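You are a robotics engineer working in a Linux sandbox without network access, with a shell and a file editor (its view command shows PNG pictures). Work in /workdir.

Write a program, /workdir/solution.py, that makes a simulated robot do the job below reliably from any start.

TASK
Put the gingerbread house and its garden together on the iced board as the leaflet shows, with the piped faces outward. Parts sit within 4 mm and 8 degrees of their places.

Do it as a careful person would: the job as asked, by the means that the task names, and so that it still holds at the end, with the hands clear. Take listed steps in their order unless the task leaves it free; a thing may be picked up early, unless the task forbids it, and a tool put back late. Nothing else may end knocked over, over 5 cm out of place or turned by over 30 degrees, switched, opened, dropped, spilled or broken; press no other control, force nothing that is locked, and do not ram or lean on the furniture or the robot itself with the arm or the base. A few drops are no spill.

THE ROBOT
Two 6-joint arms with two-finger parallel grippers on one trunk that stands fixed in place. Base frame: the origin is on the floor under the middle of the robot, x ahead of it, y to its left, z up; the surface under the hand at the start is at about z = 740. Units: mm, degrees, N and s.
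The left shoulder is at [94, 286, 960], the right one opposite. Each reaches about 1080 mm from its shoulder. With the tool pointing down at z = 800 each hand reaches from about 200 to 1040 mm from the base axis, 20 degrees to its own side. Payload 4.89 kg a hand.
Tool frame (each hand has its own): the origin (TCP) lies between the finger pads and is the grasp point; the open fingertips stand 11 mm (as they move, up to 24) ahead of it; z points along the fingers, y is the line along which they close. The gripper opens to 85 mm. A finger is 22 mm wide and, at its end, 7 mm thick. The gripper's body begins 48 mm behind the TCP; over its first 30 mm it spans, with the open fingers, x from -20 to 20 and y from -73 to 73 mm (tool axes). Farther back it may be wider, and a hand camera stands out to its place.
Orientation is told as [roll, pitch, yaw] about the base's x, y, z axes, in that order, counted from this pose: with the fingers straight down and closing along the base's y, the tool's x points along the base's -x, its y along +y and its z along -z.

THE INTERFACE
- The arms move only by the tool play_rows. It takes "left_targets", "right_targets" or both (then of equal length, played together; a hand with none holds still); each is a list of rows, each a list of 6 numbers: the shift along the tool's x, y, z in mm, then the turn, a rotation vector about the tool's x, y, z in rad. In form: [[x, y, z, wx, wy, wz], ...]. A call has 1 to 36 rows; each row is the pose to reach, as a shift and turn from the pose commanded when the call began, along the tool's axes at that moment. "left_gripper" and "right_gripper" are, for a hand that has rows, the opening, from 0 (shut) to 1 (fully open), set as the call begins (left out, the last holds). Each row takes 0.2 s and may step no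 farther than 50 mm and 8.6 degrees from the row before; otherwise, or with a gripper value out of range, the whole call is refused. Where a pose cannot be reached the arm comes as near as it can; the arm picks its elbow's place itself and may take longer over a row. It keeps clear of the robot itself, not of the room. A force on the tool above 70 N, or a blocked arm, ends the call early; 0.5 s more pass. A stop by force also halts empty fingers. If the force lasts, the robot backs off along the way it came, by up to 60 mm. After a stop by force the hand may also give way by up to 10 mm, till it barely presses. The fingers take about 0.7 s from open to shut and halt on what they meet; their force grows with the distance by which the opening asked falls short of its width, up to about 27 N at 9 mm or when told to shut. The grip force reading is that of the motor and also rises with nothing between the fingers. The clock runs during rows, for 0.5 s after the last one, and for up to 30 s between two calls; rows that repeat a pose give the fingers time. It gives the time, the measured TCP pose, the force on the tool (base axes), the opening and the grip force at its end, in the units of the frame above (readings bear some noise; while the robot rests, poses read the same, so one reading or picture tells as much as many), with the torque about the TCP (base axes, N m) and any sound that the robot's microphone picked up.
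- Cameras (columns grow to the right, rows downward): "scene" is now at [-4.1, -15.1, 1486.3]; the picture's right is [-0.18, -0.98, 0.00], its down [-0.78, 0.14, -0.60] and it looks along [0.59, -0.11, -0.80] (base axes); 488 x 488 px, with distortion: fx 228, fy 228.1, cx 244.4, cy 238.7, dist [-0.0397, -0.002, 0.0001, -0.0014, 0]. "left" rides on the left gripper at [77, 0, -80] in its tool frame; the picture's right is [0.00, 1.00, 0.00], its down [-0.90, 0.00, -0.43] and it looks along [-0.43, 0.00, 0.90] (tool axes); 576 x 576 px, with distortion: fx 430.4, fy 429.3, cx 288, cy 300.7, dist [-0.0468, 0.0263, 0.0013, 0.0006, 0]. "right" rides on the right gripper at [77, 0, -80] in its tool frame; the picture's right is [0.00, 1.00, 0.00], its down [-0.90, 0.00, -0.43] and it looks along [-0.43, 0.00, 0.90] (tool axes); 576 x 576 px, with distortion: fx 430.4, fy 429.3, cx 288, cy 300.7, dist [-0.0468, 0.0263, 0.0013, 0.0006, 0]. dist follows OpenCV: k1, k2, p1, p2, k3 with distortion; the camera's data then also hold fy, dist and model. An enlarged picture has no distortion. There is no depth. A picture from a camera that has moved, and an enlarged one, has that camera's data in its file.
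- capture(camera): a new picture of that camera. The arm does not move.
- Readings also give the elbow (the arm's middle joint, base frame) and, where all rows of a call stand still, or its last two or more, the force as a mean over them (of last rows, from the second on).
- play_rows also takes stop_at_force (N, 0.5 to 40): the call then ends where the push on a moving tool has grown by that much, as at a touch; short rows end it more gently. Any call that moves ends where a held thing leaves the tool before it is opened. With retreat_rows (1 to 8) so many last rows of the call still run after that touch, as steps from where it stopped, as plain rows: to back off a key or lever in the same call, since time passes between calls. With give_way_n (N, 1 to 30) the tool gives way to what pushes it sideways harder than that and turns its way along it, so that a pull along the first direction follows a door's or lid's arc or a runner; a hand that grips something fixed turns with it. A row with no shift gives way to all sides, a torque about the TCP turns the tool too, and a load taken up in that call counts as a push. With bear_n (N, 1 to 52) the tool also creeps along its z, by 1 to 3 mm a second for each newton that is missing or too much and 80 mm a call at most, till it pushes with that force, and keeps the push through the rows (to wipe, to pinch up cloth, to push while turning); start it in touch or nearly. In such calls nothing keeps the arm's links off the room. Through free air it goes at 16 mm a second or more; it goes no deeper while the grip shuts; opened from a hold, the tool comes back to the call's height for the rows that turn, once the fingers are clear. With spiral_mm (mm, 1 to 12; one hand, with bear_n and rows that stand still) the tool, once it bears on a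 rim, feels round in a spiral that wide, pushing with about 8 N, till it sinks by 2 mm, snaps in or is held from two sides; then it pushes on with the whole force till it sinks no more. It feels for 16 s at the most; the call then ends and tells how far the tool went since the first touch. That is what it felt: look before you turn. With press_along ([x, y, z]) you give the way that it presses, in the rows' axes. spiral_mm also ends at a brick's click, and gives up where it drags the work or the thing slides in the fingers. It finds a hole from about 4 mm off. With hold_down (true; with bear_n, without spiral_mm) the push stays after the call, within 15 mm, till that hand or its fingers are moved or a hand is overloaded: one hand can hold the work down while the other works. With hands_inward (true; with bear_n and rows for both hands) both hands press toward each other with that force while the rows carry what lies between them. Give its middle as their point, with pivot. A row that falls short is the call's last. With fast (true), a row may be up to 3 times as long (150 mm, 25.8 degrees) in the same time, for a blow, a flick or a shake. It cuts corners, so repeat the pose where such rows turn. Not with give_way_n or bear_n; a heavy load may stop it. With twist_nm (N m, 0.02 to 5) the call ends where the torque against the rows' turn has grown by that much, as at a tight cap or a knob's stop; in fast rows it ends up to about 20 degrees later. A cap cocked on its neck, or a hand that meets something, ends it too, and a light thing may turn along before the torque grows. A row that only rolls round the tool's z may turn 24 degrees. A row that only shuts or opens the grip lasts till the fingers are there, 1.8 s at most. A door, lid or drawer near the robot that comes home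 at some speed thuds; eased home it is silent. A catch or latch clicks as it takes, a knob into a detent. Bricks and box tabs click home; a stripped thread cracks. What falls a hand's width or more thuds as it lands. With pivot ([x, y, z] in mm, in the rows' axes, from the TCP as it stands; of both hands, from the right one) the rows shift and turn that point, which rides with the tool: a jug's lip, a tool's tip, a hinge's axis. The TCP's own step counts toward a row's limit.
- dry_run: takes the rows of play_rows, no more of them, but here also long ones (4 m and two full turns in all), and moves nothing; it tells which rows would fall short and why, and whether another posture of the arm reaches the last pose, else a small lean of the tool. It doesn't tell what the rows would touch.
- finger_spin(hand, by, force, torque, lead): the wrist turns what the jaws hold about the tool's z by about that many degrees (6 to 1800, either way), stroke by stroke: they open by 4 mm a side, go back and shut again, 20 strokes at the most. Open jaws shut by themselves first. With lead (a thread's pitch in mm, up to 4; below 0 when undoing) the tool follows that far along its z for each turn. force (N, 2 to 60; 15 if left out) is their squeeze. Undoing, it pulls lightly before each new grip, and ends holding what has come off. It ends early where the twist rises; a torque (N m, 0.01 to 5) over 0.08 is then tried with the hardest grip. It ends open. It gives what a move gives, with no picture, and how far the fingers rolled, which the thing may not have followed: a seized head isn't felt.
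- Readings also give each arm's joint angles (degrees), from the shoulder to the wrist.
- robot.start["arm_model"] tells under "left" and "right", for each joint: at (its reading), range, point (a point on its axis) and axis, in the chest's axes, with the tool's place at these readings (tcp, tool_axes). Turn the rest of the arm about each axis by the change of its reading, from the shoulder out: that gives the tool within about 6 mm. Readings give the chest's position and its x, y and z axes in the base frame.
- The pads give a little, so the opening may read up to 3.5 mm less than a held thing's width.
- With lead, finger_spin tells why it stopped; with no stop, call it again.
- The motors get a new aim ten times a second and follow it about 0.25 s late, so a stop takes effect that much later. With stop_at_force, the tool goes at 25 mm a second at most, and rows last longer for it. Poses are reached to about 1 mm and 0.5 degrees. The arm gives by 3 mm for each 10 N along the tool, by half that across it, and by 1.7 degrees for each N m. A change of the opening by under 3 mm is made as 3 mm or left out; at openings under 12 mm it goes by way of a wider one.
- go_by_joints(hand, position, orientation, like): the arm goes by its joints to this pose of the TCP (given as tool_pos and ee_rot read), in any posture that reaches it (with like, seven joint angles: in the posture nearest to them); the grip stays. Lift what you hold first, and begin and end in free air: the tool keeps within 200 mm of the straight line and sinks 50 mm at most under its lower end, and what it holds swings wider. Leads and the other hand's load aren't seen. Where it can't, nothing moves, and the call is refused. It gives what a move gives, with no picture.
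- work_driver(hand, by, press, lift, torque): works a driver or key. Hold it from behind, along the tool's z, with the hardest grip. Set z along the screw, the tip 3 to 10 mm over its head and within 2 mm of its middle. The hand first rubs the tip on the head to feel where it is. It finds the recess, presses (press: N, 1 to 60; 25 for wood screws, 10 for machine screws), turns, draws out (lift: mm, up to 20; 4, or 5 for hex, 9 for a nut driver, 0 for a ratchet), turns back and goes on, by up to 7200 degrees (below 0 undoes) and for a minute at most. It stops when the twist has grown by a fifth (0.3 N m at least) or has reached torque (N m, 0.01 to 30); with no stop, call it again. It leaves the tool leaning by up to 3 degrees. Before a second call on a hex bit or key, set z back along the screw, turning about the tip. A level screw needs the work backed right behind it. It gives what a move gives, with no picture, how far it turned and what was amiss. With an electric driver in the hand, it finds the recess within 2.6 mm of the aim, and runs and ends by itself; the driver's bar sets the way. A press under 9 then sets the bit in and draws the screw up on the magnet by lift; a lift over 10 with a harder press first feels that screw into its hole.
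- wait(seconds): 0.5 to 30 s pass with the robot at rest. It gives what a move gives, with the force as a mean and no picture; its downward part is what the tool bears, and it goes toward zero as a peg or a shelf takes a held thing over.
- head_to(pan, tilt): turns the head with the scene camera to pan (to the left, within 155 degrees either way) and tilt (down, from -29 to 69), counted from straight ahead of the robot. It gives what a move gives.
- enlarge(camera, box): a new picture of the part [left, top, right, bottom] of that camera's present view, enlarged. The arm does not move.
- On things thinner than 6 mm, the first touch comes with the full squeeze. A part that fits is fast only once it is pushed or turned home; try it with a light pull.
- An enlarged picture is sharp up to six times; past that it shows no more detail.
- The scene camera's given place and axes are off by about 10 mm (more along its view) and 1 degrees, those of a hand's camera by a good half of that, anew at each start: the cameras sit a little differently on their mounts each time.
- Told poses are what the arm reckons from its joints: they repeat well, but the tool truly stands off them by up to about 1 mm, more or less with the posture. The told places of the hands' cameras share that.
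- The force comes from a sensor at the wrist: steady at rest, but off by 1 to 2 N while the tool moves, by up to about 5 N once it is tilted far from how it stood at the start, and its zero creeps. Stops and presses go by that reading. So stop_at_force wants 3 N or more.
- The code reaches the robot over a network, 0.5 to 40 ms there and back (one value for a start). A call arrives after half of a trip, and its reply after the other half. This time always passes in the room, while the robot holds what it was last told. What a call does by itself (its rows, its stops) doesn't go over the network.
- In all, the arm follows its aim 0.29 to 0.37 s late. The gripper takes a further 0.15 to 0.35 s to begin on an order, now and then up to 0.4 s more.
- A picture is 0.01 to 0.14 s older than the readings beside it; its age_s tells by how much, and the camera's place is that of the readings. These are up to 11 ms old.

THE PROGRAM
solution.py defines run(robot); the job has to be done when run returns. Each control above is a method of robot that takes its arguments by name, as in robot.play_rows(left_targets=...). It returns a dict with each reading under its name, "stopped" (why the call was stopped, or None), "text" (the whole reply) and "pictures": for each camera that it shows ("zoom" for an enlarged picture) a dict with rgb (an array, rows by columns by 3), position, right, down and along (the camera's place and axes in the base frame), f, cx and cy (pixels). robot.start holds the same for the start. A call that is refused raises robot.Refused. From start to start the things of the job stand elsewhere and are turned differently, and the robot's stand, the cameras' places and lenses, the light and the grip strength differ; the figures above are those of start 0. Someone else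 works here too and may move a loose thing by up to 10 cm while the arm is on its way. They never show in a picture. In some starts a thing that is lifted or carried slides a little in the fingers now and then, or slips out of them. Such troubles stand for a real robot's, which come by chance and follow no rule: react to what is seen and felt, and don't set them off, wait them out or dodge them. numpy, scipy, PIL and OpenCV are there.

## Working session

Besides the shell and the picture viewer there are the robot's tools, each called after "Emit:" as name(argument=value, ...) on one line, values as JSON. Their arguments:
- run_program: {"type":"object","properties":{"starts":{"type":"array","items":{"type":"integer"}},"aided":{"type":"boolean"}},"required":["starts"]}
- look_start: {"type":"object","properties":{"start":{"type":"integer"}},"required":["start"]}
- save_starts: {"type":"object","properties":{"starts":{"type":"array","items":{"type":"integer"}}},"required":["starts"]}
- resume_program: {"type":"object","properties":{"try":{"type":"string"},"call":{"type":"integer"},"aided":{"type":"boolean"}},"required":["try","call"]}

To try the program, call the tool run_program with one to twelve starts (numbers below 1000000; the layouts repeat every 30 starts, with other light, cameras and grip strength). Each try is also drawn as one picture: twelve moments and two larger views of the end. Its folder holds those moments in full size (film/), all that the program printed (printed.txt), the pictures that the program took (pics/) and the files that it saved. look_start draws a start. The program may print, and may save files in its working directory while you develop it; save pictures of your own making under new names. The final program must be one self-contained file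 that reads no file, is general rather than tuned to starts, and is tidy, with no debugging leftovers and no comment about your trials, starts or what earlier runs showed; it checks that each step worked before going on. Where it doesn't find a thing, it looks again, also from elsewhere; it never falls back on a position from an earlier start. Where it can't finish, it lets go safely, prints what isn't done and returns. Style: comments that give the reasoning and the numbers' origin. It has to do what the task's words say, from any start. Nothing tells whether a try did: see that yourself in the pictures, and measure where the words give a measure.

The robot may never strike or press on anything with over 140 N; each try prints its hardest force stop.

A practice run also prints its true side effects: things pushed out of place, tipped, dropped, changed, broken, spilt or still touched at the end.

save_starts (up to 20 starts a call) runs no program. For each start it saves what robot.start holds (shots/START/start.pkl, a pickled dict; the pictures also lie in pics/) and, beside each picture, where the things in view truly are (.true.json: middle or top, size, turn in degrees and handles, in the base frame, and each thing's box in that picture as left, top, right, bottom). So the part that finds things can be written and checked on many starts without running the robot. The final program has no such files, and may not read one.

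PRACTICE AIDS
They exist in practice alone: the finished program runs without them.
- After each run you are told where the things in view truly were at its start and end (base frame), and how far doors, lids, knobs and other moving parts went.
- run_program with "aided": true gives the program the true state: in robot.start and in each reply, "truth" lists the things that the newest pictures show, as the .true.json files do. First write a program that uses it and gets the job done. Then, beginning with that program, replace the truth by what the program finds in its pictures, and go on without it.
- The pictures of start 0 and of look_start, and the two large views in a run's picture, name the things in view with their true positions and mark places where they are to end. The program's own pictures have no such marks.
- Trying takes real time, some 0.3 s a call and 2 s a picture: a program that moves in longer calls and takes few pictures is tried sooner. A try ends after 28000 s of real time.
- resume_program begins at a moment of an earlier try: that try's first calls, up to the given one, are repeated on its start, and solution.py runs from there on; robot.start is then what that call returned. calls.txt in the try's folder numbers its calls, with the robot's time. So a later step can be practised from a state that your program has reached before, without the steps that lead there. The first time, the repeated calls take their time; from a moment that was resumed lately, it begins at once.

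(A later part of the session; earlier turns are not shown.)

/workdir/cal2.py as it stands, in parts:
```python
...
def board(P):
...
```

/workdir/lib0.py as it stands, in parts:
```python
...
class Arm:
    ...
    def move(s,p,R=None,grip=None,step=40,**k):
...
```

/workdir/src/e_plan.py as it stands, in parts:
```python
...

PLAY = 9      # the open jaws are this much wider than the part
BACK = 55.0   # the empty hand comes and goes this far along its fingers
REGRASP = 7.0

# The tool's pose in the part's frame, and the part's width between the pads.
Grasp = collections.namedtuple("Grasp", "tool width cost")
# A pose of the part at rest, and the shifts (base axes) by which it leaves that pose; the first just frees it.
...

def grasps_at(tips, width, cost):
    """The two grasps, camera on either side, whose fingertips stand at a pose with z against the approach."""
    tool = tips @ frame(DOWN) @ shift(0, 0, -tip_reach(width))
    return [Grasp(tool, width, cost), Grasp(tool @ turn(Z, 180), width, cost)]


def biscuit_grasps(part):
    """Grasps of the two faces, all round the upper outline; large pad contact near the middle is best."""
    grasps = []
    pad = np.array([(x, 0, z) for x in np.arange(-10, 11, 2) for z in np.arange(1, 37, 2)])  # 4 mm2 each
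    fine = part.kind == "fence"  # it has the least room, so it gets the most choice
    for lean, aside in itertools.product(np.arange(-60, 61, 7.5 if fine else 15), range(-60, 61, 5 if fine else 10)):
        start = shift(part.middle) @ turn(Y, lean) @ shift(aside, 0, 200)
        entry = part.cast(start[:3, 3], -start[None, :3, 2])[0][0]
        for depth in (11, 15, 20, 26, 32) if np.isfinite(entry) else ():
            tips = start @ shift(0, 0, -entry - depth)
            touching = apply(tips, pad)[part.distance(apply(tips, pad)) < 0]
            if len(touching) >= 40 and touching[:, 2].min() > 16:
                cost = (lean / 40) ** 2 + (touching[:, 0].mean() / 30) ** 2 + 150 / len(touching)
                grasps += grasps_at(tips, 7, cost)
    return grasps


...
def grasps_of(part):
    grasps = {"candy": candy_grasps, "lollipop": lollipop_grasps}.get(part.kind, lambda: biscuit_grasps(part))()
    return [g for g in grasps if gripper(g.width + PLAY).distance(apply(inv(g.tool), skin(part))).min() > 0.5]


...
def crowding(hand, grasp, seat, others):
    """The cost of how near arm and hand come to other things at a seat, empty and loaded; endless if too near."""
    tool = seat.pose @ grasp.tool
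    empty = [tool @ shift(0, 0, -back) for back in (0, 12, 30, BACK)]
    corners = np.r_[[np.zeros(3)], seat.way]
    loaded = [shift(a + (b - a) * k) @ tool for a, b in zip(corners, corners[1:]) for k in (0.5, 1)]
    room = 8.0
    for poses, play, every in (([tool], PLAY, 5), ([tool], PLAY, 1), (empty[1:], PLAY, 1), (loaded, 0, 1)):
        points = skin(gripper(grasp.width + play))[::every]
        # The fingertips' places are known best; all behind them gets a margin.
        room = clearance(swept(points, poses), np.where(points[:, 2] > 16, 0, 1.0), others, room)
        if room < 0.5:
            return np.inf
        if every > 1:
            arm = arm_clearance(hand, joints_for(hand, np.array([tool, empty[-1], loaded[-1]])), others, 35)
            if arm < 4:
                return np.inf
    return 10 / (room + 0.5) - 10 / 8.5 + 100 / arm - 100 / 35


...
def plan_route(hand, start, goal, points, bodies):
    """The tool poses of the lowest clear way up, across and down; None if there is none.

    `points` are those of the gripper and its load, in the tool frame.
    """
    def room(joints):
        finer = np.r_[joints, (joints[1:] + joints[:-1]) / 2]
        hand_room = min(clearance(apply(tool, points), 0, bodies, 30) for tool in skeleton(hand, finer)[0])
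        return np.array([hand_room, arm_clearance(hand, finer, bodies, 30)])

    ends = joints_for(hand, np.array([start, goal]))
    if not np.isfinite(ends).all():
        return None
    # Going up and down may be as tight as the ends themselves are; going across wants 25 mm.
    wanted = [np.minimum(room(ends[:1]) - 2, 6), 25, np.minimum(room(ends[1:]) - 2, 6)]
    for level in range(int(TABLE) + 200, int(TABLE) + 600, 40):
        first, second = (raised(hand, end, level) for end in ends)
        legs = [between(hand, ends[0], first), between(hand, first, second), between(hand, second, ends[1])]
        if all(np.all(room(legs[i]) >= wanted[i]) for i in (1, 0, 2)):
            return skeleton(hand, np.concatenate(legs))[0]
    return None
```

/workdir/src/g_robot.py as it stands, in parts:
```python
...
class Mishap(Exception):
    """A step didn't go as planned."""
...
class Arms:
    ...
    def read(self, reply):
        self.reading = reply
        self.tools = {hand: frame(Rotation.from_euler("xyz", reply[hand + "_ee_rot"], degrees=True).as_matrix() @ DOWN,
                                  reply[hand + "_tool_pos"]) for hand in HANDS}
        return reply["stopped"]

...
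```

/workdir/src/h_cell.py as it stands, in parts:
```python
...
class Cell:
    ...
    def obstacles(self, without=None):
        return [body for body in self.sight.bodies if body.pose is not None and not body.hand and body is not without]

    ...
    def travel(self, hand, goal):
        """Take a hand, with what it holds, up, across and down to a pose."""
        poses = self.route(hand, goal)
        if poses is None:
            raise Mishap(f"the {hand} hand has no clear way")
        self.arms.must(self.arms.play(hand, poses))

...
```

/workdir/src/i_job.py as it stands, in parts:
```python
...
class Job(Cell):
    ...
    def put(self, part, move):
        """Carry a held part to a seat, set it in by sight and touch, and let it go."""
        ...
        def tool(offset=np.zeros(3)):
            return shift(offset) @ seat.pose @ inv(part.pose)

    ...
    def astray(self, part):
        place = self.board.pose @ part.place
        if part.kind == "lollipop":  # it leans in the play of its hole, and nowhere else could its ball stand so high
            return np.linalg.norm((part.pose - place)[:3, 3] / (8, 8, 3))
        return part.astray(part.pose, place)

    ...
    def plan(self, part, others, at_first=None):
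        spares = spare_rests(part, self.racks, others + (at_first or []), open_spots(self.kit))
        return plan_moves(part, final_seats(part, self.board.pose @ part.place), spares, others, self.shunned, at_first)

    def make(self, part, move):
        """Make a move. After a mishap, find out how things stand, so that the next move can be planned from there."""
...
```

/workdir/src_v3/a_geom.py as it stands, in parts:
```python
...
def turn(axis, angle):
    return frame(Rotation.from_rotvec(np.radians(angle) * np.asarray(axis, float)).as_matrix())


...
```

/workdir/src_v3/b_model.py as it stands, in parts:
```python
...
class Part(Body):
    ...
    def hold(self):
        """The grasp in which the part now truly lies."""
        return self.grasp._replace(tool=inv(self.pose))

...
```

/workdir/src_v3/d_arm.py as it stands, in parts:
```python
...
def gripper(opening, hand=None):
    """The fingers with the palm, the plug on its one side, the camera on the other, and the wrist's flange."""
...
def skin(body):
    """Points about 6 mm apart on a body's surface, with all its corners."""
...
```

```bash
cd /workdir && cat src/i_job.py hooks.py build.py; cat sh.sh; cat dev.py; cat planf.py
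```

```text
# --------------------------------------------------------------------- the job

TOUCH = 4.5  # N; above the force reading's error, and below what makes a biscuit slide in a light grip


class Job(Cell):
    """Takes the parts to their places, and mends what goes wrong on the way."""

    def __init__(self, robot):
        super().__init__(robot)
        self.shunned, self.done = [], []

    def measure(self, shots, part):
        """Refine the pose of a part at rest and of the stands near it; tells whether it was seen there."""
        stands = [body for body in self.kit[:3] if body.distance(apply(inv(body.pose), part.pose[None, :3, 3]))[0] < 90]
        return self.fit(shots, part, stands, RESTING.get(part.kind, SLOTTED))[part] > 0.5

    def holds(self, hand, grasp):
        """Empty jaws rest without force at the opening asked; on a part, the pads give by up to 3.5 mm."""
        return self.arms.squeeze(hand) > 0.6 and grasp.width - 3.6 < self.arms.width(hand) < grasp.width + 1.5

    def grip(self, part, hand, grasp):
        """Grip no harder than is needed: biscuits and lollipops keep a dent from about 7 N on."""
        for less in (2.6, 3.6, 4.6):  # each mm less than the part's width gives 1 to 3 N
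            self.arms.jaws(hand, grasp.width - less)
            if self.arms.squeeze(hand) > (2.4 if part.kind == "lollipop" else 5.5) or less > 4:
                return self.holds(hand, grasp)
            self.arms.jaws(hand, grasp.width + 3)

    def withdraw(self, hand, grasp):
        self.arms.jaws(hand, grasp.width + PLAY)
        self.arms.must(self.arms.line(hand, self.arms.tools[hand] @ shift(0, 0, -BACK), 6))

    def take(self, part, move):
        """Go to a part, look at it once more, grip it and lift it free."""
        hand, grasp, arms = move.hand, move.grasp, self.arms
        part.set(move.take.pose, part.carrier)
        arms.jaws(hand, grasp.width + PLAY)
        self.travel(hand, part.pose @ grasp.tool @ shift(0, 0, -BACK))
        if not self.measure(self.look(hand, apply(part.pose, part.middle)), part):
            raise Lost(f"the {part.name} isn't where it was")
        if part.astray(part.pose, move.take.pose) > 2:
            raise Mishap(f"the {part.name} lies differently")
        # On a lollipop, only the ball's place matters to the fingers.
        tool = frame((move.take.pose if part.kind == "lollipop" else part.pose)[:3, :3], part.pose[:3, 3]) @ grasp.tool
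        arms.must(arms.line(hand, tool @ shift(0, 0, -40)))
        if arms.line(hand, tool, 5, stop_at_force=TOUCH):
            arms.line(hand, tool @ shift(0, 0, -BACK), 6)
            raise Lost(f"the fingers met something on their way to the {part.name}")
        arms.settle(hand, tool)
        if not self.grip(part, hand, grasp):
            self.withdraw(hand, grasp)
            raise Lost(f"the fingers didn't get the {part.name}")
        held = inv(arms.tools[hand]) @ part.pose
        pivot = np.zeros(3) if part.kind == "lollipop" else apply(inv(held), (0, 0, 12)) * (1, 0, 1)
        part.set(shift(0, -apply(held, pivot)[1], 0) @ held, hand=hand, pivot=pivot)  # the jaws centre it
        part.grasp, tool = grasp, arms.tools[hand]
        arms.must(arms.play(hand, polyline([tool, *(shift(v) @ tool for v in move.take.way)], 8)))
        if part.kind == "lollipop" and not lolls(part, move.put.pose):  # its stick is harder to see over the board
            self.sight_in(part, None, apply(arms.tools[hand] @ part.pose, part.middle))

    def sight_in(self, part, stand, point):
        """Look at a held part and at the stand that it is to go on, and refine the poses of both."""
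        if not self.holds(part.hand, part.grasp):
            raise Lost(f"the {part.name} has slipped out")
        shots = self.look(part.hand, point, 60 + part.radius * 0.7)
        start = part.local
        across = np.abs(start[1, :3])  # between the pads it can only slide along them, and turn about this axis
        shares = self.fit(shots, part, [stand] if stand else [], (*1 - 0.3 * across, 0.6, 0.6, 0.6))
        share = shares.pop(part)
        if share < 0.8 and part.kind != "lollipop":  # perhaps it has slid
            close, part.local = part.local, start
            wide = self.fit(shots, part, [], (*8 - 7.5 * across, *0.5 + 8 * across), (45, 28, 16, 9, 4, 2))[part]
            if wide > share + 0.08:
                share = wide
            else:
                part.local = close
        if share < 0.35 or max(shares.values(), default=1) < 0.5:
            raise Lost(f"the {part.name} or its seat isn't where it should be")

    def lay(self, part, move):
        """Lay a held lollipop on its side. It settles by itself, so only the fingers have to be in the right place."""
        tool = move.put.pose @ part.grasp.tool
        self.travel(move.hand, shift(move.put.way[-1]) @ tool)
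        self.arms.line(move.hand, tool, 2.5, stop_at_force=TOUCH)
        part.set(move.put.pose, self.stand_under(move.put.pose))
        self.withdraw(move.hand, part.grasp)

    def put(self, part, move):
        """Carry a held part to a seat, set it in by sight and touch, and let it go."""
        hand, arms, way = move.hand, self.arms, move.put.way
        stand, lollipop = self.stand_under(move.put.pose), part.kind == "lollipop"
        short = Z * (8 if lollipop else 0)  # a stick is checked 6 mm into its hole, while most of it can be seen
        seat = Body("seat", part.solids)
        seat.set(move.put.pose, stand)

        def tool(offset=np.zeros(3)):
            return shift(offset) @ seat.pose @ inv(part.pose)

        def look():
            self.sight_in(part, stand, apply(seat.pose, part.middle) + way[0] / 2)

        def seated():
            foot = Z * part.corners[:, 2].min()
            off = apply(arms.tools[hand] @ part.pose, foot) - apply(seat.pose, foot) - short
            return off[2] < 2.5 and np.linalg.norm(off[:2]) < 5

        def approach(offsets):
            distance, angle = gap(part.hold().tool, move.grasp.tool)
            now = move.put._replace(pose=seat.pose)
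            if (distance > 4 or angle > 5) and np.isinf(crowding(hand, part.hold(), now, self.obstacles())):
                raise Mishap(f"the {part.name} has slid in the fingers")
            if len(offsets) > 1:
                arms.must(arms.play(hand, polyline([arms.tools[hand], *map(tool, offsets)], 8)))
            arms.settle(hand, tool(offsets[-1]))

        def back_out(offsets):
            now = arms.tools[hand]
            ends = [shift(*v[:2], max(tool(v)[2, 3] - now[2, 3], 0)) @ now for v in offsets]
            arms.play(hand, polyline([now, *ends], 8))

        self.travel(hand, tool(way[-1]))
        self.peer(part, tool(way[0]))
        look()
        try:
            approach(way[::-1])
            for attempt in range(5):
                # Feeling round would turn a lollipop in the fingers, so it is tried a little to each side instead.
                aside = heading(90 * attempt) * (1.4 if lollipop and attempt else 0)
                look()
                approach([way[0] + aside])
                if arms.line(hand, tool(short + aside), 2.5, stop_at_force=3 if lollipop else TOUCH):
                    if attempt and not lollipop and not seated():
                        arms.feel_in(hand)
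                look()  # so lightly held, it may have given way unfelt
                if seated():
                    break
                back_out(way[:1])
            else:
                raise Mishap(f"the {part.name} doesn't go into its seat")
        except Mishap:
            back_out(way)
            raise
        if lollipop:
            arms.line(hand, shift(0, 0, tool()[2, 3] - arms.tools[hand][2, 3]) @ arms.tools[hand], 2.5, stop_at_force=TOUCH)
        # Once let go, a roof or the candy stick sinks into its place.
        sinks = move.last and part.kind in ("roof", "candy")
        part.set(self.board.pose @ part.place if sinks else arms.tools[hand] @ part.pose, stand)
        self.withdraw(hand, part.grasp)

    def astray(self, part):
        place = self.board.pose @ part.place
        if part.kind == "lollipop":  # it leans in the play of its hole, and nowhere else could its ball stand so high
            return np.linalg.norm((part.pose - place)[:3, 3] / (8, 8, 3))
        return part.astray(part.pose, place)

    def check(self, part, move):
        """Measure a part that has been let go, and from further sides if there is any doubt."""
        point, start = apply(part.pose, part.middle), part.local
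        shots = self.look(move.hand, point)
        if self.measure(shots, part) and (not move.last or self.astray(part) < 0.75):
            return
        self.watch(OTHER[move.hand], point)
        for pose in self.views(move.hand, point, 260, 3):
            self.travel(move.hand, pose)
            shots.insert(0, self.arms.shoot(move.hand))
        part.local = start
        if not self.measure(shots, part):
            raise Lost(f"the {part.name} isn't where it was let go")

    def plan(self, part, others, at_first=None):
        spares = spare_rests(part, self.racks, others + (at_first or []), open_spots(self.kit))
        return plan_moves(part, final_seats(part, self.board.pose @ part.place), spares, others, self.shunned, at_first)

    def make(self, part, move):
        """Make a move. After a mishap, find out how things stand, so that the next move can be planned from there."""
        hand, seat, lost = move.hand, move.take, False
        try:
            if not part.hand:
                self.watch(OTHER[hand], seat.pose[:3, 3])
                self.take(part, move)
            seat = move.put
            self.watch(OTHER[hand], seat.pose[:3, 3])
            (self.lay if lolls(part, seat.pose) else self.put)(part, move)
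            self.check(part, move)
        except Mishap as mishap:
            print(f"Trying again, as {mishap}.")
            self.shunned.append((hand, seat.pose @ move.grasp.tool))
            lost = isinstance(mishap, Lost)
        self.watch(OTHER[hand], seat.pose[:3, 3])
        if part.hand:
            self.arms.wait(1.5)  # till the jaws have closed on nothing, if the part is gone
            if not self.holds(hand, part.grasp):
                part.set(self.arms.tools[hand] @ part.pose)
                self.withdraw(hand, part.grasp)
                lost = True
        if lost:
            self.search(part)

    def clear_lollipops(self):
        """Move a lollipop to a spare rest beforehand, if the house will stand in the way of taking it."""
        for i, part in enumerate(self.parts):
            built = [Body(other.name, other.solids, pose=self.board.pose @ other.place) for other in self.parts[:i]]
            built += self.kit + self.parts[i + 1:]
            for _ in range(4 if part.kind == "lollipop" else 0):
                late = np.inf if part.hand else self.plan(part, built)[0]
                early, moves = self.plan(part, built, self.obstacles(part)) if late > 25 else (np.inf, [])
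                if early + 3 >= late:
                    break
                self.make(part, moves[0])
            if part.hand:
                raise Mishap(f"there is no rest for the {part.name}")

    def build(self):
        for part in self.parts:
            for _ in range(8):
                moves = self.plan(part, self.obstacles(part))[1]
                if not moves:
                    break
                self.make(part, moves[0])
                if not part.hand and self.astray(part) < 1:
                    self.done.append(part)
                    break
            if part.hand or self.astray(part) > 2:  # if it is only a little off, the next parts can still follow
                raise Mishap(f"the {part.name} can't be brought to its place")

    def leave(self):
        """Set down what is still held, and take both hands up and away."""
        for hand in HANDS:
            part = self.load(hand)
            if part:
                above = shift(open_spots(self.kit)[0] + Z * 200) @ frame(self.arms.tools[hand][:3, :3])
                self.travel(hand, above)
                self.arms.line(hand, shift(0, 0, -190) @ above, 5, stop_at_force=TOUCH)
                part.set(self.arms.tools[hand] @ part.pose)
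                self.withdraw(hand, part.grasp)
            self.watch(hand, np.array([750, 0, TABLE]))


def run(robot):
    job = Job(robot)
    for steps in ((job.survey, job.clear_lollipops, job.build), (job.leave,)):
        try:
            for step in steps:
                step()
        except (Mishap, robot.Refused) as trouble:
            print(f"Stopped, as {trouble}.")
    missing = [part.name for part in job.parts if part not in job.done]
    print("Not in place: " + ", ".join(missing) + "." if missing else "The house and its garden are together.")


# ---- dev hooks
import pickle, time, traceback, os
np.set_printoptions(suppress=True, precision=2, linewidth=170)
_LOG = open('log.txt', 'w'); _N = [0]; _ROBOT = [None]; _JOB = [None]; _SHOTS = {}; _TRUTH = [None]
def log(*a):
    print(*a, file=_LOG, flush=True)
def _deg(p): return to_step(p) * [1, 1, 1, 57.3, 57.3, 57.3]
def _state(S): return dict(mounts=dict(S.mounts), bodies={b.name: (b.local, b.carrier.name if b.carrier else None, b.hand) for b in S.bodies})
_shoot = Arms.shoot
def shoot(self, camera, box=None):
    s = _shoot(self, camera, box); s.n = len(_SHOTS); _SHOTS[s.n] = 1
    pickle.dump(dict(camera=camera, told=s.told, f=s.f, centre=s.centre, rgb=s.rgb.clip(0, 255).round().astype('u1'), tools=s.tools, w={h: self.width(h) for h in HANDS}, truth=_TRUTH[0]), open('s%03d.pkl' % s.n, 'wb'))
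    return s
Arms.shoot = shoot
_fit = Sight.fit
def fit(self, shots, bodies, free, reaches=(10, 6, 3, 2)):
    if not _JOB[0] or self is not _JOB[0].sight or self.doubts and len(bodies) < 9: return _fit(self, shots, bodies, free, reaches)
    a = _state(self); r = _fit(self, shots, bodies, free, reaches); b = _state(self); _N[0] += 1
    pickle.dump(dict(before=a, after=b, shots=[s.n for s in shots], bodies=[x.name for x in bodies], free={getattr(k, 'name', k): v for k, v in free.items()}, reaches=reaches), open('f%03d.pkl' % _N[0], 'wb'))
    log('   fit', _N[0], [s.n for s in shots][:3], *['%s %s %.2f;' % (k.name, _deg(inv(a['bodies'][k.name][0]) @ k.local).round(1), r.get(k, -1)) for k in free if not isinstance(k, str)], 'max %.2f' % max([v for k, v in r.items() if not k.hand] or [0]))
    return r
Sight.fit = fit
_read = Arms.read
_CALL = [0]
def read(self, reply):
    r = _read(self, reply)
    if r: log('   STOP call', _CALL[0], r[:130], reply['left_ft_force'], reply['right_ft_force'])
    if reply.get('sound'): log('   SOUND', reply['sound'])
    return r
Arms.read = read
_jaws = Arms.jaws
def jaws(self, hand, opening):
    _jaws(self, hand, opening)
    if opening < 8 or 17 < opening < 21.5: log('   jaws %.1f -> %.1f, %.1f N' % (opening, self.width(hand), self.reading[hand + '_grip_force']))
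Arms.jaws = jaws
class _Count:
    def __init__(s, r): s.r = r; s.start = r.start; s.Refused = r.Refused
    def __getattr__(s, k):
        def f(**kw):
            _CALL[0] += 1; r = getattr(s.r, k)(**kw); _TRUTH[0] = r.get('truth'); return r
        return f
def _wrap(cls, name, after=None):
    f = getattr(cls, name)
    def g(self, *a, **k):
        t = time.time(); log(name, 'call', _CALL[0], *[x.name if isinstance(x, Body) else (x.hand, 'last' if x.last else 'spare', 'tilt %d/%d' % tuple(np.degrees(np.arccos(-(s.pose @ x.grasp.tool)[2, 2].clip(-1, 1))) for s in (x.take, x.put))) if isinstance(x, Move) else x if isinstance(x, str) else '' for x in a])
        r = f(self, *a, **k)
        if after: after(self, r, *a)
        if time.time() - t > (10 if name == 'plan' else 80): log('  ', name, 'took %.0fs' % (time.time() - t))
        return r
    setattr(cls, name, g)
def _placed(job, r, part, move):
    if move.last: log('   => off', _deg(inv(job.board.pose @ part.place) @ part.pose).round(1), '%.2f' % job.astray(part))
def _surveyed(job, r):
    log('   mounts', *[_deg(job.sight.mounts[h]) for h in HANDS]); log('  ', *['%s %s %.1f;' % (b.name, b.pose[:3, 3].round(1), bearing(b.pose[:3, 0])) for b in job.kit + job.parts[-2:] if b.pose is not None])
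_wrap(Job, 'take', lambda j, r, p, m: log('   width %.1f force %.1f' % (j.arms.width(m.hand), j.arms.reading[m.hand + '_grip_force'])))
_wrap(Job, 'put'); _wrap(Job, 'lay'); _wrap(Job, 'peer', lambda j, r, p, t: log('   idle at', j.arms.tools[OTHER[p.hand]][:3, 3].round())); _wrap(Job, 'check', _placed); _wrap(Job, 'search', lambda j, r, p: _surveyed(j, r)); _wrap(Job, 'plan', lambda j, r, *a: log('   cost %.1f moves %d' % (r[0], len(r[1])))); _wrap(Job, 'survey', _surveyed); _wrap(Arms, 'feel_in', lambda a, r, h: log('   ', str(a.reading['stopped'])[:200]))
_init = Job.__init__
def init(self, robot):
    _init(self, robot); _JOB[0] = self
Job.__init__ = init
_minit = Mishap.__init__
def minit(self, *a):
    log('MISHAP call', _CALL[0], *a); Exception.__init__(self, *a)
Mishap.__init__ = minit
_run = run
def run(robot):
    t = time.time()
    try: _run(_Count(robot))
    except Exception: log(traceback.format_exc()[-900:]); print(traceback.format_exc()[-190:])
    log('real %.0fs' % (time.time() - t))
import sys,glob
fs=sorted(glob.glob('/workdir/src/*.py'))
args=sys.argv[1:]
if args and args[0].startswith('-'):
    fs=[f for f in fs if f.split('/')[-1][0]<=args[0][1]];args=args[1:]
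open('/workdir/solution.py','w').write(''.join(open(f).read() for f in fs+args))
#!/bin/bash
# sh.sh RUN FROMPATTERN : compact log
awk -v p="$2" '$0~p{f=1} f' runs/*$1/log.txt | sed 's/the force on the tool changed by as much as was asked.*/touch/; s/; the commanded.*//; s/stopped in //; s/ lollipop//g; s/  */ /g; s/\[ /[/g; s/-0\. /0 /g; s/\. / /g; s/\.\]/]/g' | grep -v -E "^ mounts|^peer|^ idle|^ width|fit [0-9]+ \[[0-9, ]*\] max|fit [0-9]+ \[[0-9, ]*\] (house rack|garden rack|leaflet|board)" | sed -E 's/^ fit ([0-9]+) \[([0-9]+)[^]]*\]/ f\1 s\2/; s/ max [0-9.]+//; s/^ board.*(red \[)/ \1/' | cut -c1-${3:-150}
import glob,pickle,os,sys,json,time
for _f in sorted(glob.glob('/workdir/src/*.py')): exec(compile(open(_f).read(),_f,'exec'))
from mont import mont
np.set_printoptions(suppress=True,precision=2,linewidth=170)
def draw(sight,shot,bodies=None,scale=2,reach=2,gam=.8,box=None):
    box=np.array(box if box is not None else [0,0,*shot.size])
    im=cv2.resize((255*(shot.rgb.clip(0,255)/255)**gam).astype('u1')[box[1]:box[3],box[0]:box[2]],None,fx=scale,fy=scale,interpolation=cv2.INTER_CUBIC)
    for b in sight.bodies if bodies is None else bodies:
        if b.pose is None or not len(b.edges): continue
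        o=sight.outline(shot,b);p=o[0];t,f=sight.match(shot,b,o,reach);px=shot.pixels(apply(sight.seen_from(shot,b),p))
        for a,ok in zip(px,f):
            c=tuple(int(v) for v in ((a-box[:2]+.5)*scale-.5)*16);cv2.circle(im,c,12,(0,255,255) if ok else (255,0,255),-1,cv2.LINE_AA,4)
    return im
def unpack(d):
    s=Shot.__new__(Shot);s.camera=d['camera'];s.told=d['told'];s.f=d['f'];s.centre=d['centre'];s.rgb=d['rgb'].astype('f4');s.size=np.array(s.rgb.shape[1::-1]);s.tools=d['tools']
    w=d['w'] if isinstance(d['w'],dict) else dict(left=85,right=85);s.limbs=[b for h in HANDS for b in (gripper(min(round(w[h]),85),h),arm_at(h,s.tools[h]))]
    return s
def survey(s):
    return [unpack(d) for d in pickle.load(open(sorted(glob.glob(f'/workdir/runs/*_start{s}/survey.pkl'))[-1],'rb'))]
def truth(s):
    T={}
    for c in('scene','left','right'):
        for t in json.load(open(f'/workdir/shots/{s%30}/pics/000_{c}.true.json'))['things']: T[t['name'],tuple(t['centre'])]=t
    return list(T.values())
def world(s):
    T=truth(s);P=lambda t:shift(*t['centre'][:2],740)@turn(Z,t['yaw'])
    K=board,A,B,leaf=[make_board(),make_house_rack(),make_garden_rack(),make_leaflet()];PARTS=make_parts(A,B)
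    board.set(P([t for t in T if t['name'][:4]=='iced'][0]))
    l=[t for t in T if t['name']=='leaflet'];leaf.set(P(l[0] if l else dict(centre=[980,-53],yaw=-141)))
    A.set(P([t for t in T if t['name']=='door gable'][0])@shift(0,-30,0))
    a,b=[[t for t in T if t['name'].startswith(k)][0] for k in('tall','short')]
    B.set(P(dict(centre=(np.array(a['centre'])+b['centre'])/2,yaw=a['yaw'])))
    for p in PARTS[-2:]:
        t=[t for t in T if t['name']==p.name]
        if t: t=t[0];p.truth=t;p.set(shift(t['centre'])@turn(Z,t['yaw']-90)@turn(Y,t['tilt'])@shift(0,0,30-11.5))
    return K,PARTS
SV=[2,10,22,26,6,19,28,24,27,9]

def rundir(r): return sorted(glob.glob('/workdir/runs/*'+str(r)))[-1]
def getshot(r,n): return unpack(pickle.load(open(rundir(r)+'/s%03d.pkl'%n,'rb')))
def getfit(r,n,when='after'):
    f=pickle.load(open(rundir(r)+'/f%03d.pkl'%n,'rb'))
    K=[make_board(),make_house_rack(),make_garden_rack(),make_leaflet()];S=Sight(K+make_parts(*K[1:3]));B={b.name:b for b in S.bodies}
    S.mounts=dict(f[when]['mounts']);S.doubts={}
    for k,(l,c,h) in f[when]['bodies'].items(): B[k].local,B[k].carrier,B[k].hand=l,B.get(c),h
    return S,B,[getshot(r,i) for i in f['shots']],f
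def deg(p): return to_step(p)*[1,1,1,57.3,57.3,57.3]
from dev import *
def desc(p,m):
    t=m.put.pose@m.grasp.tool;t0=m.take.pose@m.grasp.tool
    return '%s%d/%d'%(m.hand[0].upper(),np.degrees(np.arccos(-t0[2,2].clip(-1,1))),np.degrees(np.arccos(-t[2,2].clip(-1,1))))+('T' if p.kind=='lollipop' and m.put.pose[2,3]<765 else '')+('s%.1f'%m.put.cost if m.put.cost else '')
first,last=map(int,sys.argv[1:3])
for s in map(int,sys.argv[3:]):
    K,P=world(s);out=[];t0=time.time();spots=open_spots(K)
    for i,p in enumerate(P):
        if p.pose is None: out.append('-');continue
        if first<=i<=last:
            others=[b for b in K+P if b is not p and b.pose is not None];args=p,final_seats(p,K[0].pose@p.place),spare_rests(p,K[1:3],others,spots),others
            c,mv=plan_moves(*args);out.append('+'.join(desc(p,m) for m in mv)+'(%.0f)'%c)
        p.set(K[0].pose@p.place)
    print(s,K[0].pose[:2,3].round(),round(bearing(K[0].pose[:3,0])),'  '.join(out),'%.0fs'%(time.time()-t0),flush=True)
```

```bash
cd /workdir && ls runs | tail -30 | tr '\n' ' '; cat t.py; cat tt.py; ./sh.sh 023*_start9 "take call.*right roof" 190 | head -40
```

```text
022_start19 022_start28 022_start4 022_start5 022_start7 022_start8 023_start10 023_start11 023_start12 023_start13 023_start14 023_start15 023_start16 023_start17 023_start18 023_start20 023_start6 023_start9 024_start16 025_start11 025_start13 025_start14 025_start16 026_start16 027_start16 028_start16 029_start16 030_start16 031_start17 032_start17 from dev import *
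S,B,sh,f=getfit('023_start9',52);p=B['fence'];others=[b for b in S.bodies if b is not p and b.pose is not None]
board=B['board'];print(board.pose[:3,3],bearing(board.pose[:3,0]))
for n in('left roof','right roof','door gable','candy stick'): print(n,deg(inv(board.pose@B[n].place)@B[n].pose))
seats=final_seats(p,board.pose@p.place);G=grasps_of(p);print(len(G))
res=[]
for h in HANDS:
  for si,s in enumerate(seats):
    for g in G:
        at=s.pose@g.tool
        ends=np.array([at,at@shift(0,0,-BACK),*(shift(v)@at for v in s.way)])
        c=strain(h,ends).max()
        if at[2,2]<-.3 and np.isfinite(c):
            pts=skin(gripper(g.width+PLAY))[::2];r=clearance(swept(pts,[at]),np.where(pts[:,2]>16,0,1.),others,8)
            if r>-3: res.append((r,h,si,g,at))
res.sort(key=lambda e:-e[0]);print(len(res))
for r,h,si,g,at in res[:14]:
    s=seats[si];j=joints_for(h,np.array([at,at@shift(0,0,-BACK),shift(s.way[-1])@at]))
    pts=skin(gripper(g.width+PLAY))
    print('%.1f'%r,h,si,'tilt %.0f'%np.degrees(np.arccos(-at[2,2])),'arm %.0f'%arm_clearance(h,j,others,35),crowding(h,g,s,others),min(others,key=lambda b:clearance(apply(at,pts),0,[b],20)).name)
# tt.py runs: true final offsets (board frame) from the last truths logged in an aided run
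from dev import *
NAME={'right wall':'gingerbread wall','left wall':'gingerbread wall','right roof':'gingerbread roof','left roof':'gingerbread roof','tall tree':'tall tree biscuit','short tree':'short tree biscuit','fence':'gingerbread fence'}
P=make_parts(None,None)
for r in sys.argv[1:]:
    fs=sorted(glob.glob(rundir(r)+'/s[0-9]*.pkl'))[-24:];T=[]
    for f in fs: T=(pickle.load(open(f,'rb'))['truth'] or [])+T
    b=[t for t in T if t['name'][:4]=='iced'][0]
    S,B,_,_=getfit(r,len(glob.glob(rundir(r)+'/f[0-9]*.pkl')));yaw=bearing(B['board'].pose[:3,0])
    bp=shift(*b['centre'][:2],740)@turn(Z,yaw);out=[]
    for p in P:
        mid=apply(p.place,p.middle);c=[apply(inv(bp),t['centre'])-mid for t in T if t['name']==NAME.get(p.name,p.name)]
        c=[v for v in c if np.linalg.norm(v)<25]
        out.append('%3.0f%3.0f%3.0f'%tuple(c[0]) if c else '    -    ')
    print('%4s'%r.split('start')[1],*out,sep='|')
take call 189 right roof ('left', 'last', 'tilt 45/51')
 f26 s66 right roof [0.7 -0.2 0.1 0.1 -0.2 -0.2] 0.87; garden rack [-0.3 -0.3 -0.7 0 0 0 ] 0.82;
 jaws 0 -> 5.6, 34.8 N
put call 203 right roof ('left', 'last', 'tilt 45/51')
 f27 s69 right roof [0.3 0.8 0.6 0.1 0.4 0.2] 0.85; board [-0.4 2 0.2 0 0 0 ] 0.82;
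 f28 s72 right roof [-0.1 0 -0.1 0 0 0 ] 0.87; board [0 -0.2 0.4 0 0 0 ] 0.80;
check call 221 right roof ('left', 'last', 'tilt 45/51')
 f29 s75 right roof [-3.5 0.4 0.5 -0.4 -0.3 0 ] 0.91; board [0.3 -0.6 0.2 0 0 -0.1] 0.87;
 f30 s80 right roof [-3.4 0.7 0.5 0 -0.2 0.2] 0.82; board [0.3 0.1 0.2 0 0 0 ] 0.84;
 => off [-3.4 0.7 0.5 0 -0.2 0.2] 0.91
plan call 231 left roof 
 cost 3.6 moves 1
take call 233 left roof ('right', 'last', 'tilt 0/25')
 f31 s81 left roof [0.3 -0.3 0.6 -0.1 0 0.2] 0.90; garden rack [0.8 0.2 -1 0 0 0.2] 0.76;
 jaws 0 -> 6.0, 34.7 N
put call 247 left roof ('right', 'last', 'tilt 0/25')
 f32 s84 left roof [-0.8 0.6 0.2 0.6 0.4 0.1] 0.78; board [0.6 -0.5 -0.4 0 0 -0.1] 0.83;
 f33 s84 left roof [-5.3 -0.6 -3.1 0.1 0.4 0.3] 0.90;
 f34 s87 left roof [4.3 0.6 1.3 0.4 -0.4 0 ] 0.71; board [-0.8 0.2 -0.5 0 0 0.2] 0.83;
 f35 s87 left roof [3.2 0 0.9 0.2 0 0.2] 0.80;
check call 266 left roof ('right', 'last', 'tilt 0/25')
 f36 s90 left roof [1.4 1.1 0.3 0.2 -0.2 0.3] 0.98; board [0.8 -0.2 -0.1 0 0 -0.2] 0.84;
 => off [1.4 1.1 0.3 0.2 -0.2 0.3] 0.41
plan call 271 candy stick 
 cost 3.4 moves 1
take call 272 candy stick ('left', 'last', 'tilt 33/30')
 f37 s93 candy stick [0.1 0.3 0.1 0 0 0 ] 0.84; garden rack [-0.2 0.2 -0.5 0 0 -0.2] 0.92;
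 jaws 0 -> 10.0, 35.5 N
put call 286 candy stick ('left', 'last', 'tilt 33/30')
 f38 s96 candy stick [-0.4 -0.4 0.5 -0.1 0.1 -0.4] 0.81; board [-0.4 0.8 -0.1 0 0 0 ] 0.88;
 f39 s99 candy stick [-0.1 0 0.2 0 -0.1 -0.1] 0.86; board [-0.1 0.1 -0.1 0 0 0 ] 0.89;
check call 303 candy stick ('left', 'last', 'tilt 33/30')
 f40 s102 candy stick [-0.1 -0.3 1.2 0 0.2 0.4] 0.92;
 => off [-0.1 -0.3 1.2 0 0.2 0.4] 0.31
plan call 306 tall tree 
 cost 5.8 moves 1
take call 307 tall tree ('left', 'last', 'tilt 30/30')
 f41 s105 tall tree [0 -0.5 -0.2 -0.2 0.1 -0.1] 0.94; garden rack [0.4 -0.3 0.1 0 0 -0.1] 0.89;
 jaws 0 -> 6.0, 34.2 N
put call 319 tall tree ('left', 'last', 'tilt 30/30')
```

```bash
cd /workdir && for r in runs/019* runs/022* runs/023*; do echo "== $r"; grep -B2 -A1 -E "left the tool|leaves the tool|slipped|slid|SOUND" $r/log.txt | cut -c1-200 | head -14; done 2>/dev/null | head -120
```

```text
== runs/019_start0
== runs/019_start1
== runs/019_start2
== runs/019_start3
== runs/022_start0
== runs/022_start1
   fit 91 [201, 202, 203] garden rack [0.2 0.8 0.  0.  0.  0. ] 1.00;
   fit 92 [201, 202, 203] red lollipop [-0.2  0.5 -0.1 -0.1  0.2  0. ] 0.93;
   STOP call 541 stopped in row 3 (right hand): the held thing left the tool; the commanded pose is now the measured one [1.7, -0.6, -0.7] [1.5, -0.3, -1.4]
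   jaws 20 -> 21.2, 0.8 N
--
   fit 127 [237, 238, 239]
   fit 128 [237, 238, 239] red lollipop [ 0.1 -0.1 -0.1 -1.1  0.8 -0. ] 0.62;
MISHAP call 614 the red lollipop has slid in the fingers
plan call 616 red lollipop 
--
   fit 129 [240, 241, 242] board [-0.5  1.8  0.9  0.   0.  -0.2] 0.74;
   fit 130 [240, 241, 242] red lollipop [-0.1 -0.   0.2  0.8 -0.1  0. ] 0.91;
MISHAP call 621 the red lollipop has slid in the fingers
plan call 623 red lollipop 
== runs/022_start19
   fit 74 [162, 163, 164]
   fit 75 [162, 163, 164] red lollipop [-0.4  0.1 -0.   0.  -1.2  0. ] 0.87;
MISHAP call 461 the red lollipop has slid in the fingers
plan call 463 red lollipop 
== runs/022_start28
   fit 46 [51, 52, 53]
   fit 47 [51, 52, 53] red lollipop [-0.1 -0.2  0.4  1.1  1.  -0. ] 0.73;
   STOP call 126 stopped in row 6 (right hand): the held thing left the tool; the commanded pose is now the measured one [0.6, -1.6, 0.6] [-2.8, 2.0, 2.1]
MISHAP call 126 the arm stopped: stopped in row 6 (right hand): the held thing left the tool; the commanded pose is now the measured one
search call 130 red lollipop
--
   width 5.5 force 29.4
put call 542 fence ('right', 'last', 'tilt 30/30')
   STOP call 543 stopped in row 10 (right hand): the held thing left the tool; the commanded pose is now the measured one [-0.2, -1.1, -0.7] [0.3, 2.3, 1.7]
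MISHAP call 543 the arm stopped: stopped in row 10 (right hand): the held thing left the tool; the commanded pose is now the measured one
search call 546 fence
== runs/022_start4
   STOP call 413 stopped in row 8 (right hand): the force on the tool changed by as much as was asked; the commanded pose now lies on the row's lin [0.2, -0.5, -0.6] [0.4, -0.5, 0.5]
feel_in call 413 right
   STOP call 414 stopped in row 5 (right hand): the held thing left the tool; the commanded pose is now the measured one [-0.1, -0.4, -0.8] [-1.5, -0.1, 8.8]
    stopped in row 5 (right hand): the held thing left the tool; the commanded pose is now the measured one
MISHAP call 414 the fence has slipped out
search call 418 fence
== runs/022_start5
take call 354 fence ('left', 'last', 'tilt 12/12')
   fit 56 [126, 127, 128] fence [ 0.2  0.2 -0.3 -0.4  0.  -0.5] 0.88; garden rack [ 0.1 -1.  -0.2  0.   0.  -0.2] 0.99;
   STOP call 368 stopped in row 3 (left hand): the held thing left the tool; the commanded pose is now the measured one [-0.2, -0.2, 1.3] [-1.2, -0.1, -0.1]
   jaws 53 -> 54.5, 0.0 N
== runs/022_start7
== runs/022_start8
   fit 69 [153, 154, 155] fence [ 0.1 -0.4 -0.1 -0.   0.   0.1] 0.04; board [-0.2  0.1  0.5  0.   0.   0.2] 0.86;
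   fit 70 [153, 154, 155] fence [ 0.7 -1.5 14.7 -7.5 -0.2  0.3] 0.86;
MISHAP call 418 the fence has slid in the fingers
plan call 420 fence 
== runs/023_start10
== runs/023_start11
   fit 105 [210, 211, 212] board [-0.5  0.1 -0.2  0.   0.   0. ] 0.69; max 1.00
   fit 106 [210, 211, 212] yellow lollipop [-0.   0.1 -0.   0.4 -0.6 -0. ] 0.87; max 0.00
MISHAP call 579 the yellow lollipop has slipped out
search call 585 yellow lollipop
== runs/023_start12
   fit 105 [225, 226, 227] garden rack [-0.2 -0.1 -0.4  0.   0.  -0. ] 0.85; max 0.85
   fit 106 [225, 226, 227] yellow lollipop [ 0.  -0.1  0.1  0.1  0.1  0. ] 0.55; max 0.00
MISHAP call 601 the yellow lollipop has slid in the fingers
plan call 603 yellow lollipop 
== runs/023_start13
== runs/023_start14
== runs/023_start15
   fit 85 [183, 184, 185] board [-1.6  1.9 -0.1  0.   0.  -0.4] 0.43; max 1.00
   fit 86 [183, 184, 185] yellow lollipop [ 0.1  0.1  0.  -0.7 -0.9  0. ] 0.94; max 0.00
MISHAP call 496 the yellow lollipop has slid in the fingers
plan call 498 yellow lollipop 
== runs/023_start16
== runs/023_start17
   fit 98 [198, 199, 200] garden rack [-0.6 -0.2 -0.   0.   0.  -0.2] 0.99; max 0.99
   fit 99 [198, 199, 200] yellow lollipop [ 0.  -0.   0.  -1.1  1.   0. ] 0.93; max 0.93
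   STOP call 576 stopped in row 3 (left hand): the held thing left the tool; the commanded pose is now the measured one [-1.2, 1.4, -0.5] [-1.2, 0.8, 0.7]
   jaws 20 -> 27.2, 1.4 N
--
   fit 105 [207, 208, 209] garden rack [-0.2 -0.6 -0.1  0.   0.  -0.1] 0.97; max 0.97
   fit 106 [207, 208, 209] yellow lollipop [ 0.1  0.   0.1 -0.1  0.7  0. ] 0.92; max 0.92
   STOP call 603 stopped in row 3 (left hand): the held thing left the tool; the commanded pose is now the measured one [-0.7, 0.6, -1.2] [-1.0, 0.6, 1.0]
   jaws 20 -> 30.0, 0.0 N
--
   fit 112 [216, 217, 218] garden rack [-0.5 -0.8 -0.1  0.   0.  -0.2] 0.95; max 0.95
   fit 113 [216, 217, 218] yellow lollipop [ 0.1  0.   0.2 -0.3  0.7  0. ] 0.97; max 0.97
   STOP call 630 stopped in row 3 (left hand): the held thing left the tool; the commanded pose is now the measured one [-1.1, 0.9, -0.6] [-1.1, 0.9, 1.3]
   jaws 20 -> 26.8, 1.4 N
== runs/023_start18
   width 5.2 force 37.2
put call 60 right wall ('right', 'last', 'tilt 0/0')
   STOP call 61 stopped in row 15 (right hand): the held thing left the tool; the commanded pose is now the measured one [0.7, 1.4, -0.9] [-0.2, -0.6, 0.4]
MISHAP call 61 the arm stopped: stopped in row 15 (right hand): the held thing left the tool; the commanded pose is now the measured one
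search call 64 right wall
== runs/023_start20
== runs/023_start6
== runs/023_start9
```

```bash
cd /workdir && ls runs/023_start18 | grep -v pkl; cat runs/023_start18/printed.txt | tail -30 | cut -c1-250; ls runs/023_start18/film
```

```text
calls.txt
film
film.png
log.txt
pics
printed.txt
solution.py
Trying again, as the arm stopped: stopped in row 15 (right hand): the held thing left the tool; the commanded pose is now the measured one.
Trying again, as the right wall isn't where it was.
Trying again, as the right wall isn't where it was.
Trying again, as the right wall isn't where it was.
Trying again, as the right wall isn't where it was.
Trying again, as the right wall isn't where it was.
Trying again, as the right wall isn't where it was.
Trying again, as the right wall isn't where it was.
Stopped, as the right wall can't be brought to its place.
Not in place: right wall, left wall, door gable, window gable, right roof, left roof, candy stick, tall tree, short tree, fence, red lollipop, yellow lollipop.
00_0s.png
01_20s.png
02_54s.png
03_80s.png
04_105s.png
05_148s.png
06_179s.png
07_223s.png
08_270s.png
09_323s.png
10_405s.png
11_474s.png
```

View /workdir/runs/023_start18/film.png

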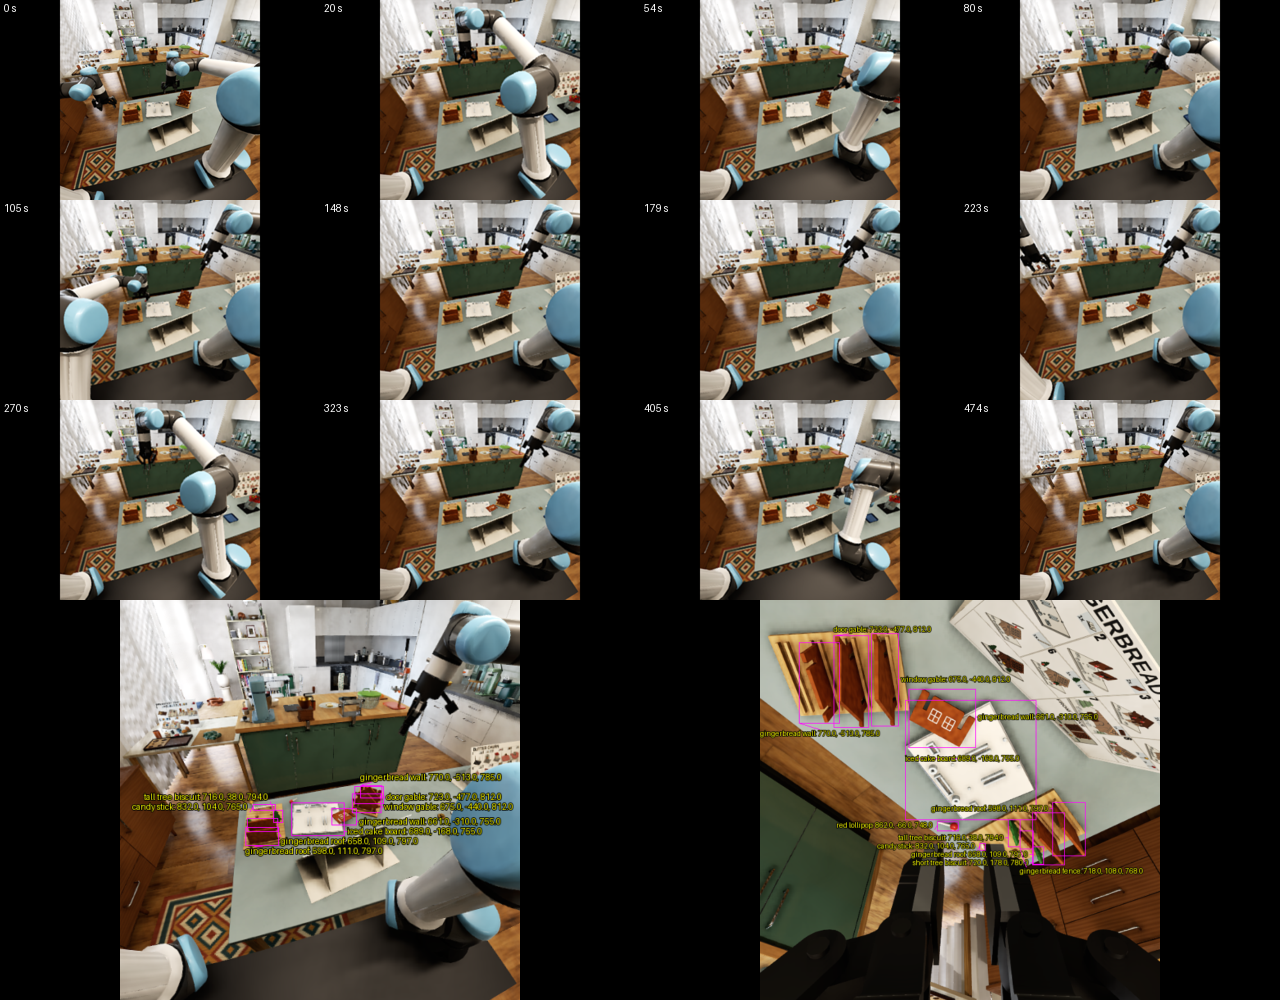

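```bash
cd /workdir && cp -r src src_v4 && python3 - <<'E'
import re
def sub(f,a,b,n=1):
    s=open(f).read(); assert s.count(a)>=1,(f,a); 
    if n==1: assert s.count(a)==1,(f,a,s.count(a))
    open(f,'w').write(s.replace(a,b))
e='src/e_plan.py'
sub(e,'''PLAY = 9      # the open jaws are this much wider than the part
''','')
sub(e,'''# The tool's pose in the part's frame, and the part's width between the pads.
Grasp = collections.namedtuple("Grasp", "tool width cost")''','''# The tool's pose in the part's frame, the part's width between the pads, and the jaws' opening to come and go.
Grasp = collections.namedtuple("Grasp", "tool width opening cost")''')
sub(e,'''def grasps_at(tips, width, cost):''','''def grasps_at(tips, width, cost, play=9):''')
sub(e,'''    return [Grasp(tool, width, cost), Grasp(tool @ turn(Z, 180), width, cost)]''','''    return [Grasp(tool @ turn(Z, angle), width, width + play, cost) for angle in (0, 180)]''')
sub(e,'''    fine = part.kind == "fence"  # it has the least room, so it gets the most choice''','''    fine = part.kind == "fence"  # it has the least room, so it gets the most choice and the narrowest jaws''')
sub(e,'''grasps += grasps_at(tips, 7, cost)''','''grasps += grasps_at(tips, 7, cost, 6 if fine else 9)''')
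sub(e,'''gripper(g.width + PLAY).distance''','''gripper(g.opening).distance''')
sub(e,'''    for poses, play, every in (([tool], PLAY, 5), ([tool], PLAY, 1), (empty[1:], PLAY, 1), (loaded, 0, 1)):
        points = skin(gripper(grasp.width + play))[::every]''','''    for poses, every in (([tool], 5), ([tool], 1), (empty[1:], 1), (loaded, 1)):
        points = skin(gripper(grasp.width if poses is loaded else grasp.opening))[::every]''')
sub(e,'''    if not np.isfinite(ends).all():
        return None''','''    if not np.isfinite(ends).all() or room(ends[1:]).min() < 0:
        return None''')
j='src/i_job.py'
sub(j,'grasp.width + PLAY','grasp.opening',2)
sub(j,'''        def approach(offsets):
            distance, angle = gap(part.hold().tool, move.grasp.tool)
            now = move.put._replace(pose=seat.pose)
            if (distance > 4 or angle > 5) and np.isinf(crowding(hand, part.hold(), now, self.obstacles())):
                raise Mishap(f"the {part.name} has slid in the fingers")
            if len(offsets) > 1:''','''        def mind_room():
            distance, angle = gap(part.hold().tool, move.grasp.tool)
            now = move.put._replace(pose=seat.pose)
            if (distance > 4 or angle > 5) and np.isinf(crowding(hand, part.hold(), now, self.obstacles())):
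                raise Mishap(f"the {part.name} has slid in the fingers")

        def approach(offsets):
            mind_room()
            if len(offsets) > 1:''')
sub(j,'''        self.travel(hand, tool(way[-1]))
        self.peer''','''        mind_room()
        self.travel(hand, tool(way[-1]))
        self.peer''')
sub(j,'''            for _ in range(8):
                moves = self.plan(part, self.obstacles(part))[1]
                if not moves:
                    break
                self.make(part, moves[0])
                if not part.hand and self.astray(part) < 1:
                    self.done.append(part)
                    break
            if part.hand or self.astray(part) > 2:  # if it is only a little off, the next parts can still follow
                raise Mishap(f"the {part.name} can't be brought to its place")''','''            allowed = 0.8  # a part that is only just within the limits is set in anew, but only once
            for _ in range(10):
                moves = self.plan(part, self.obstacles(part))[1]
                if not moves:
                    break
                self.make(part, moves[0])
                if not part.hand and self.astray(part) < allowed:
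                    break
                allowed = 1 if self.astray(part) < 2 else allowed
            if self.astray(part) > 2:  # if it is only a little off, the next parts can still follow
                raise Mishap(f"the {part.name} can't be brought to its place")
            if self.astray(part) < 1:
                self.done.append(part)''')
sub(j,'''                if not part.hand and self.astray(part) < allowed:''','''                if self.astray(part) < allowed:''')
sub(j,'''        place = self.board.pose @ part.place
        if part.kind == "lollipop":  # it leans''','''        place = self.board.pose @ part.place
        if part.hand:
            return np.inf
        if part.kind == "lollipop":  # it leans''')
E
grep -n PLAY src/*.py; export OMP_NUM_THREADS=1 OPENBLAS_NUM_THREADS=1; (python3 planf.py 9 9 0 1 2 3 4 5 6 7 8 9 10 11 12 13 14 > o1.txt &  python3 planf.py 9 9 15 16 17 18 19 20 21 22 23 24 25 26 27 28 29 > o2.txt; wait); cat o1.txt o2.txt
```

```text
0 [709. -69.] 101 L45/45s2.0(9) 2s
1 [ 815. -231.] 78 R29/30s2.0(11) 2s
2 [858. -97.] -2 R29/30s2.0(11) 2s
3 [743. -91.] 93 L45/45s2.0(9) 2s
4 [ 822. -251.] -82 R29/30s2.0(11) 3s
5 [ 685. -300.] -90 R37/37s3.3(10) 3s
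6 [ 773. -176.] 85 R29/30s2.0(11) 2s
7 [ 760. -107.] -176 L29/30s2.0(10) 2s
8 [ 765. -197.] 85 R29/30s2.0(11) 2s
9 [ 834. -166.] -162 L29/30s3.3(12) 2s
10 [755. 112.] -129 L45/45s2.0(9) 3s
11 [ 786. -125.] 86 L45/45s2.0(9) 1s
12 [775. -83.] 92 L45/45s2.0(9) 1s
13 [ 798. -238.] -4 R22/22s3.3(12) 2s
14 [ 750. -109.] 91 L45/45s2.0(9) 2s
15 [ 757. -214.] 86 L45/45s2.0(10) 3s
16 [ 764. -181.] 92 L45/45s2.0(9) 2s
17 [ 809. -134.] 88 R29/30s2.0(11) 2s
18 [ 688. -168.] 80 L45/45s2.0(9) 2s
19 [805. -95.] 5 L22/22s3.3(16) 4s
20 [ 785. -152.] 90 R29/30s2.0(11) 1s
21 [815. -54.] 89 R37/37s3.3(17) 4s
22 [ 811. -244.] -90 R29/30s2.0(11)  - 2s
23 [ 785. -214.] 78 R29/30s2.0(11) 2s
24 [ 794. -142.] 91 L45/45s2.0(9) 1s
25 [ 792. -185.] -95 L29/30s2.0(11) 2s
26 [ 751. -173.] 77 R29/30s2.0(11)  - 2s
27 [845. -64.] 26 R30/30s3.3(14) 3s
28 [ 827. -270.] 86 R29/30s3.3(11) 2s
29 [790. -90.] 87 L45/45s2.0(9) 1s
```

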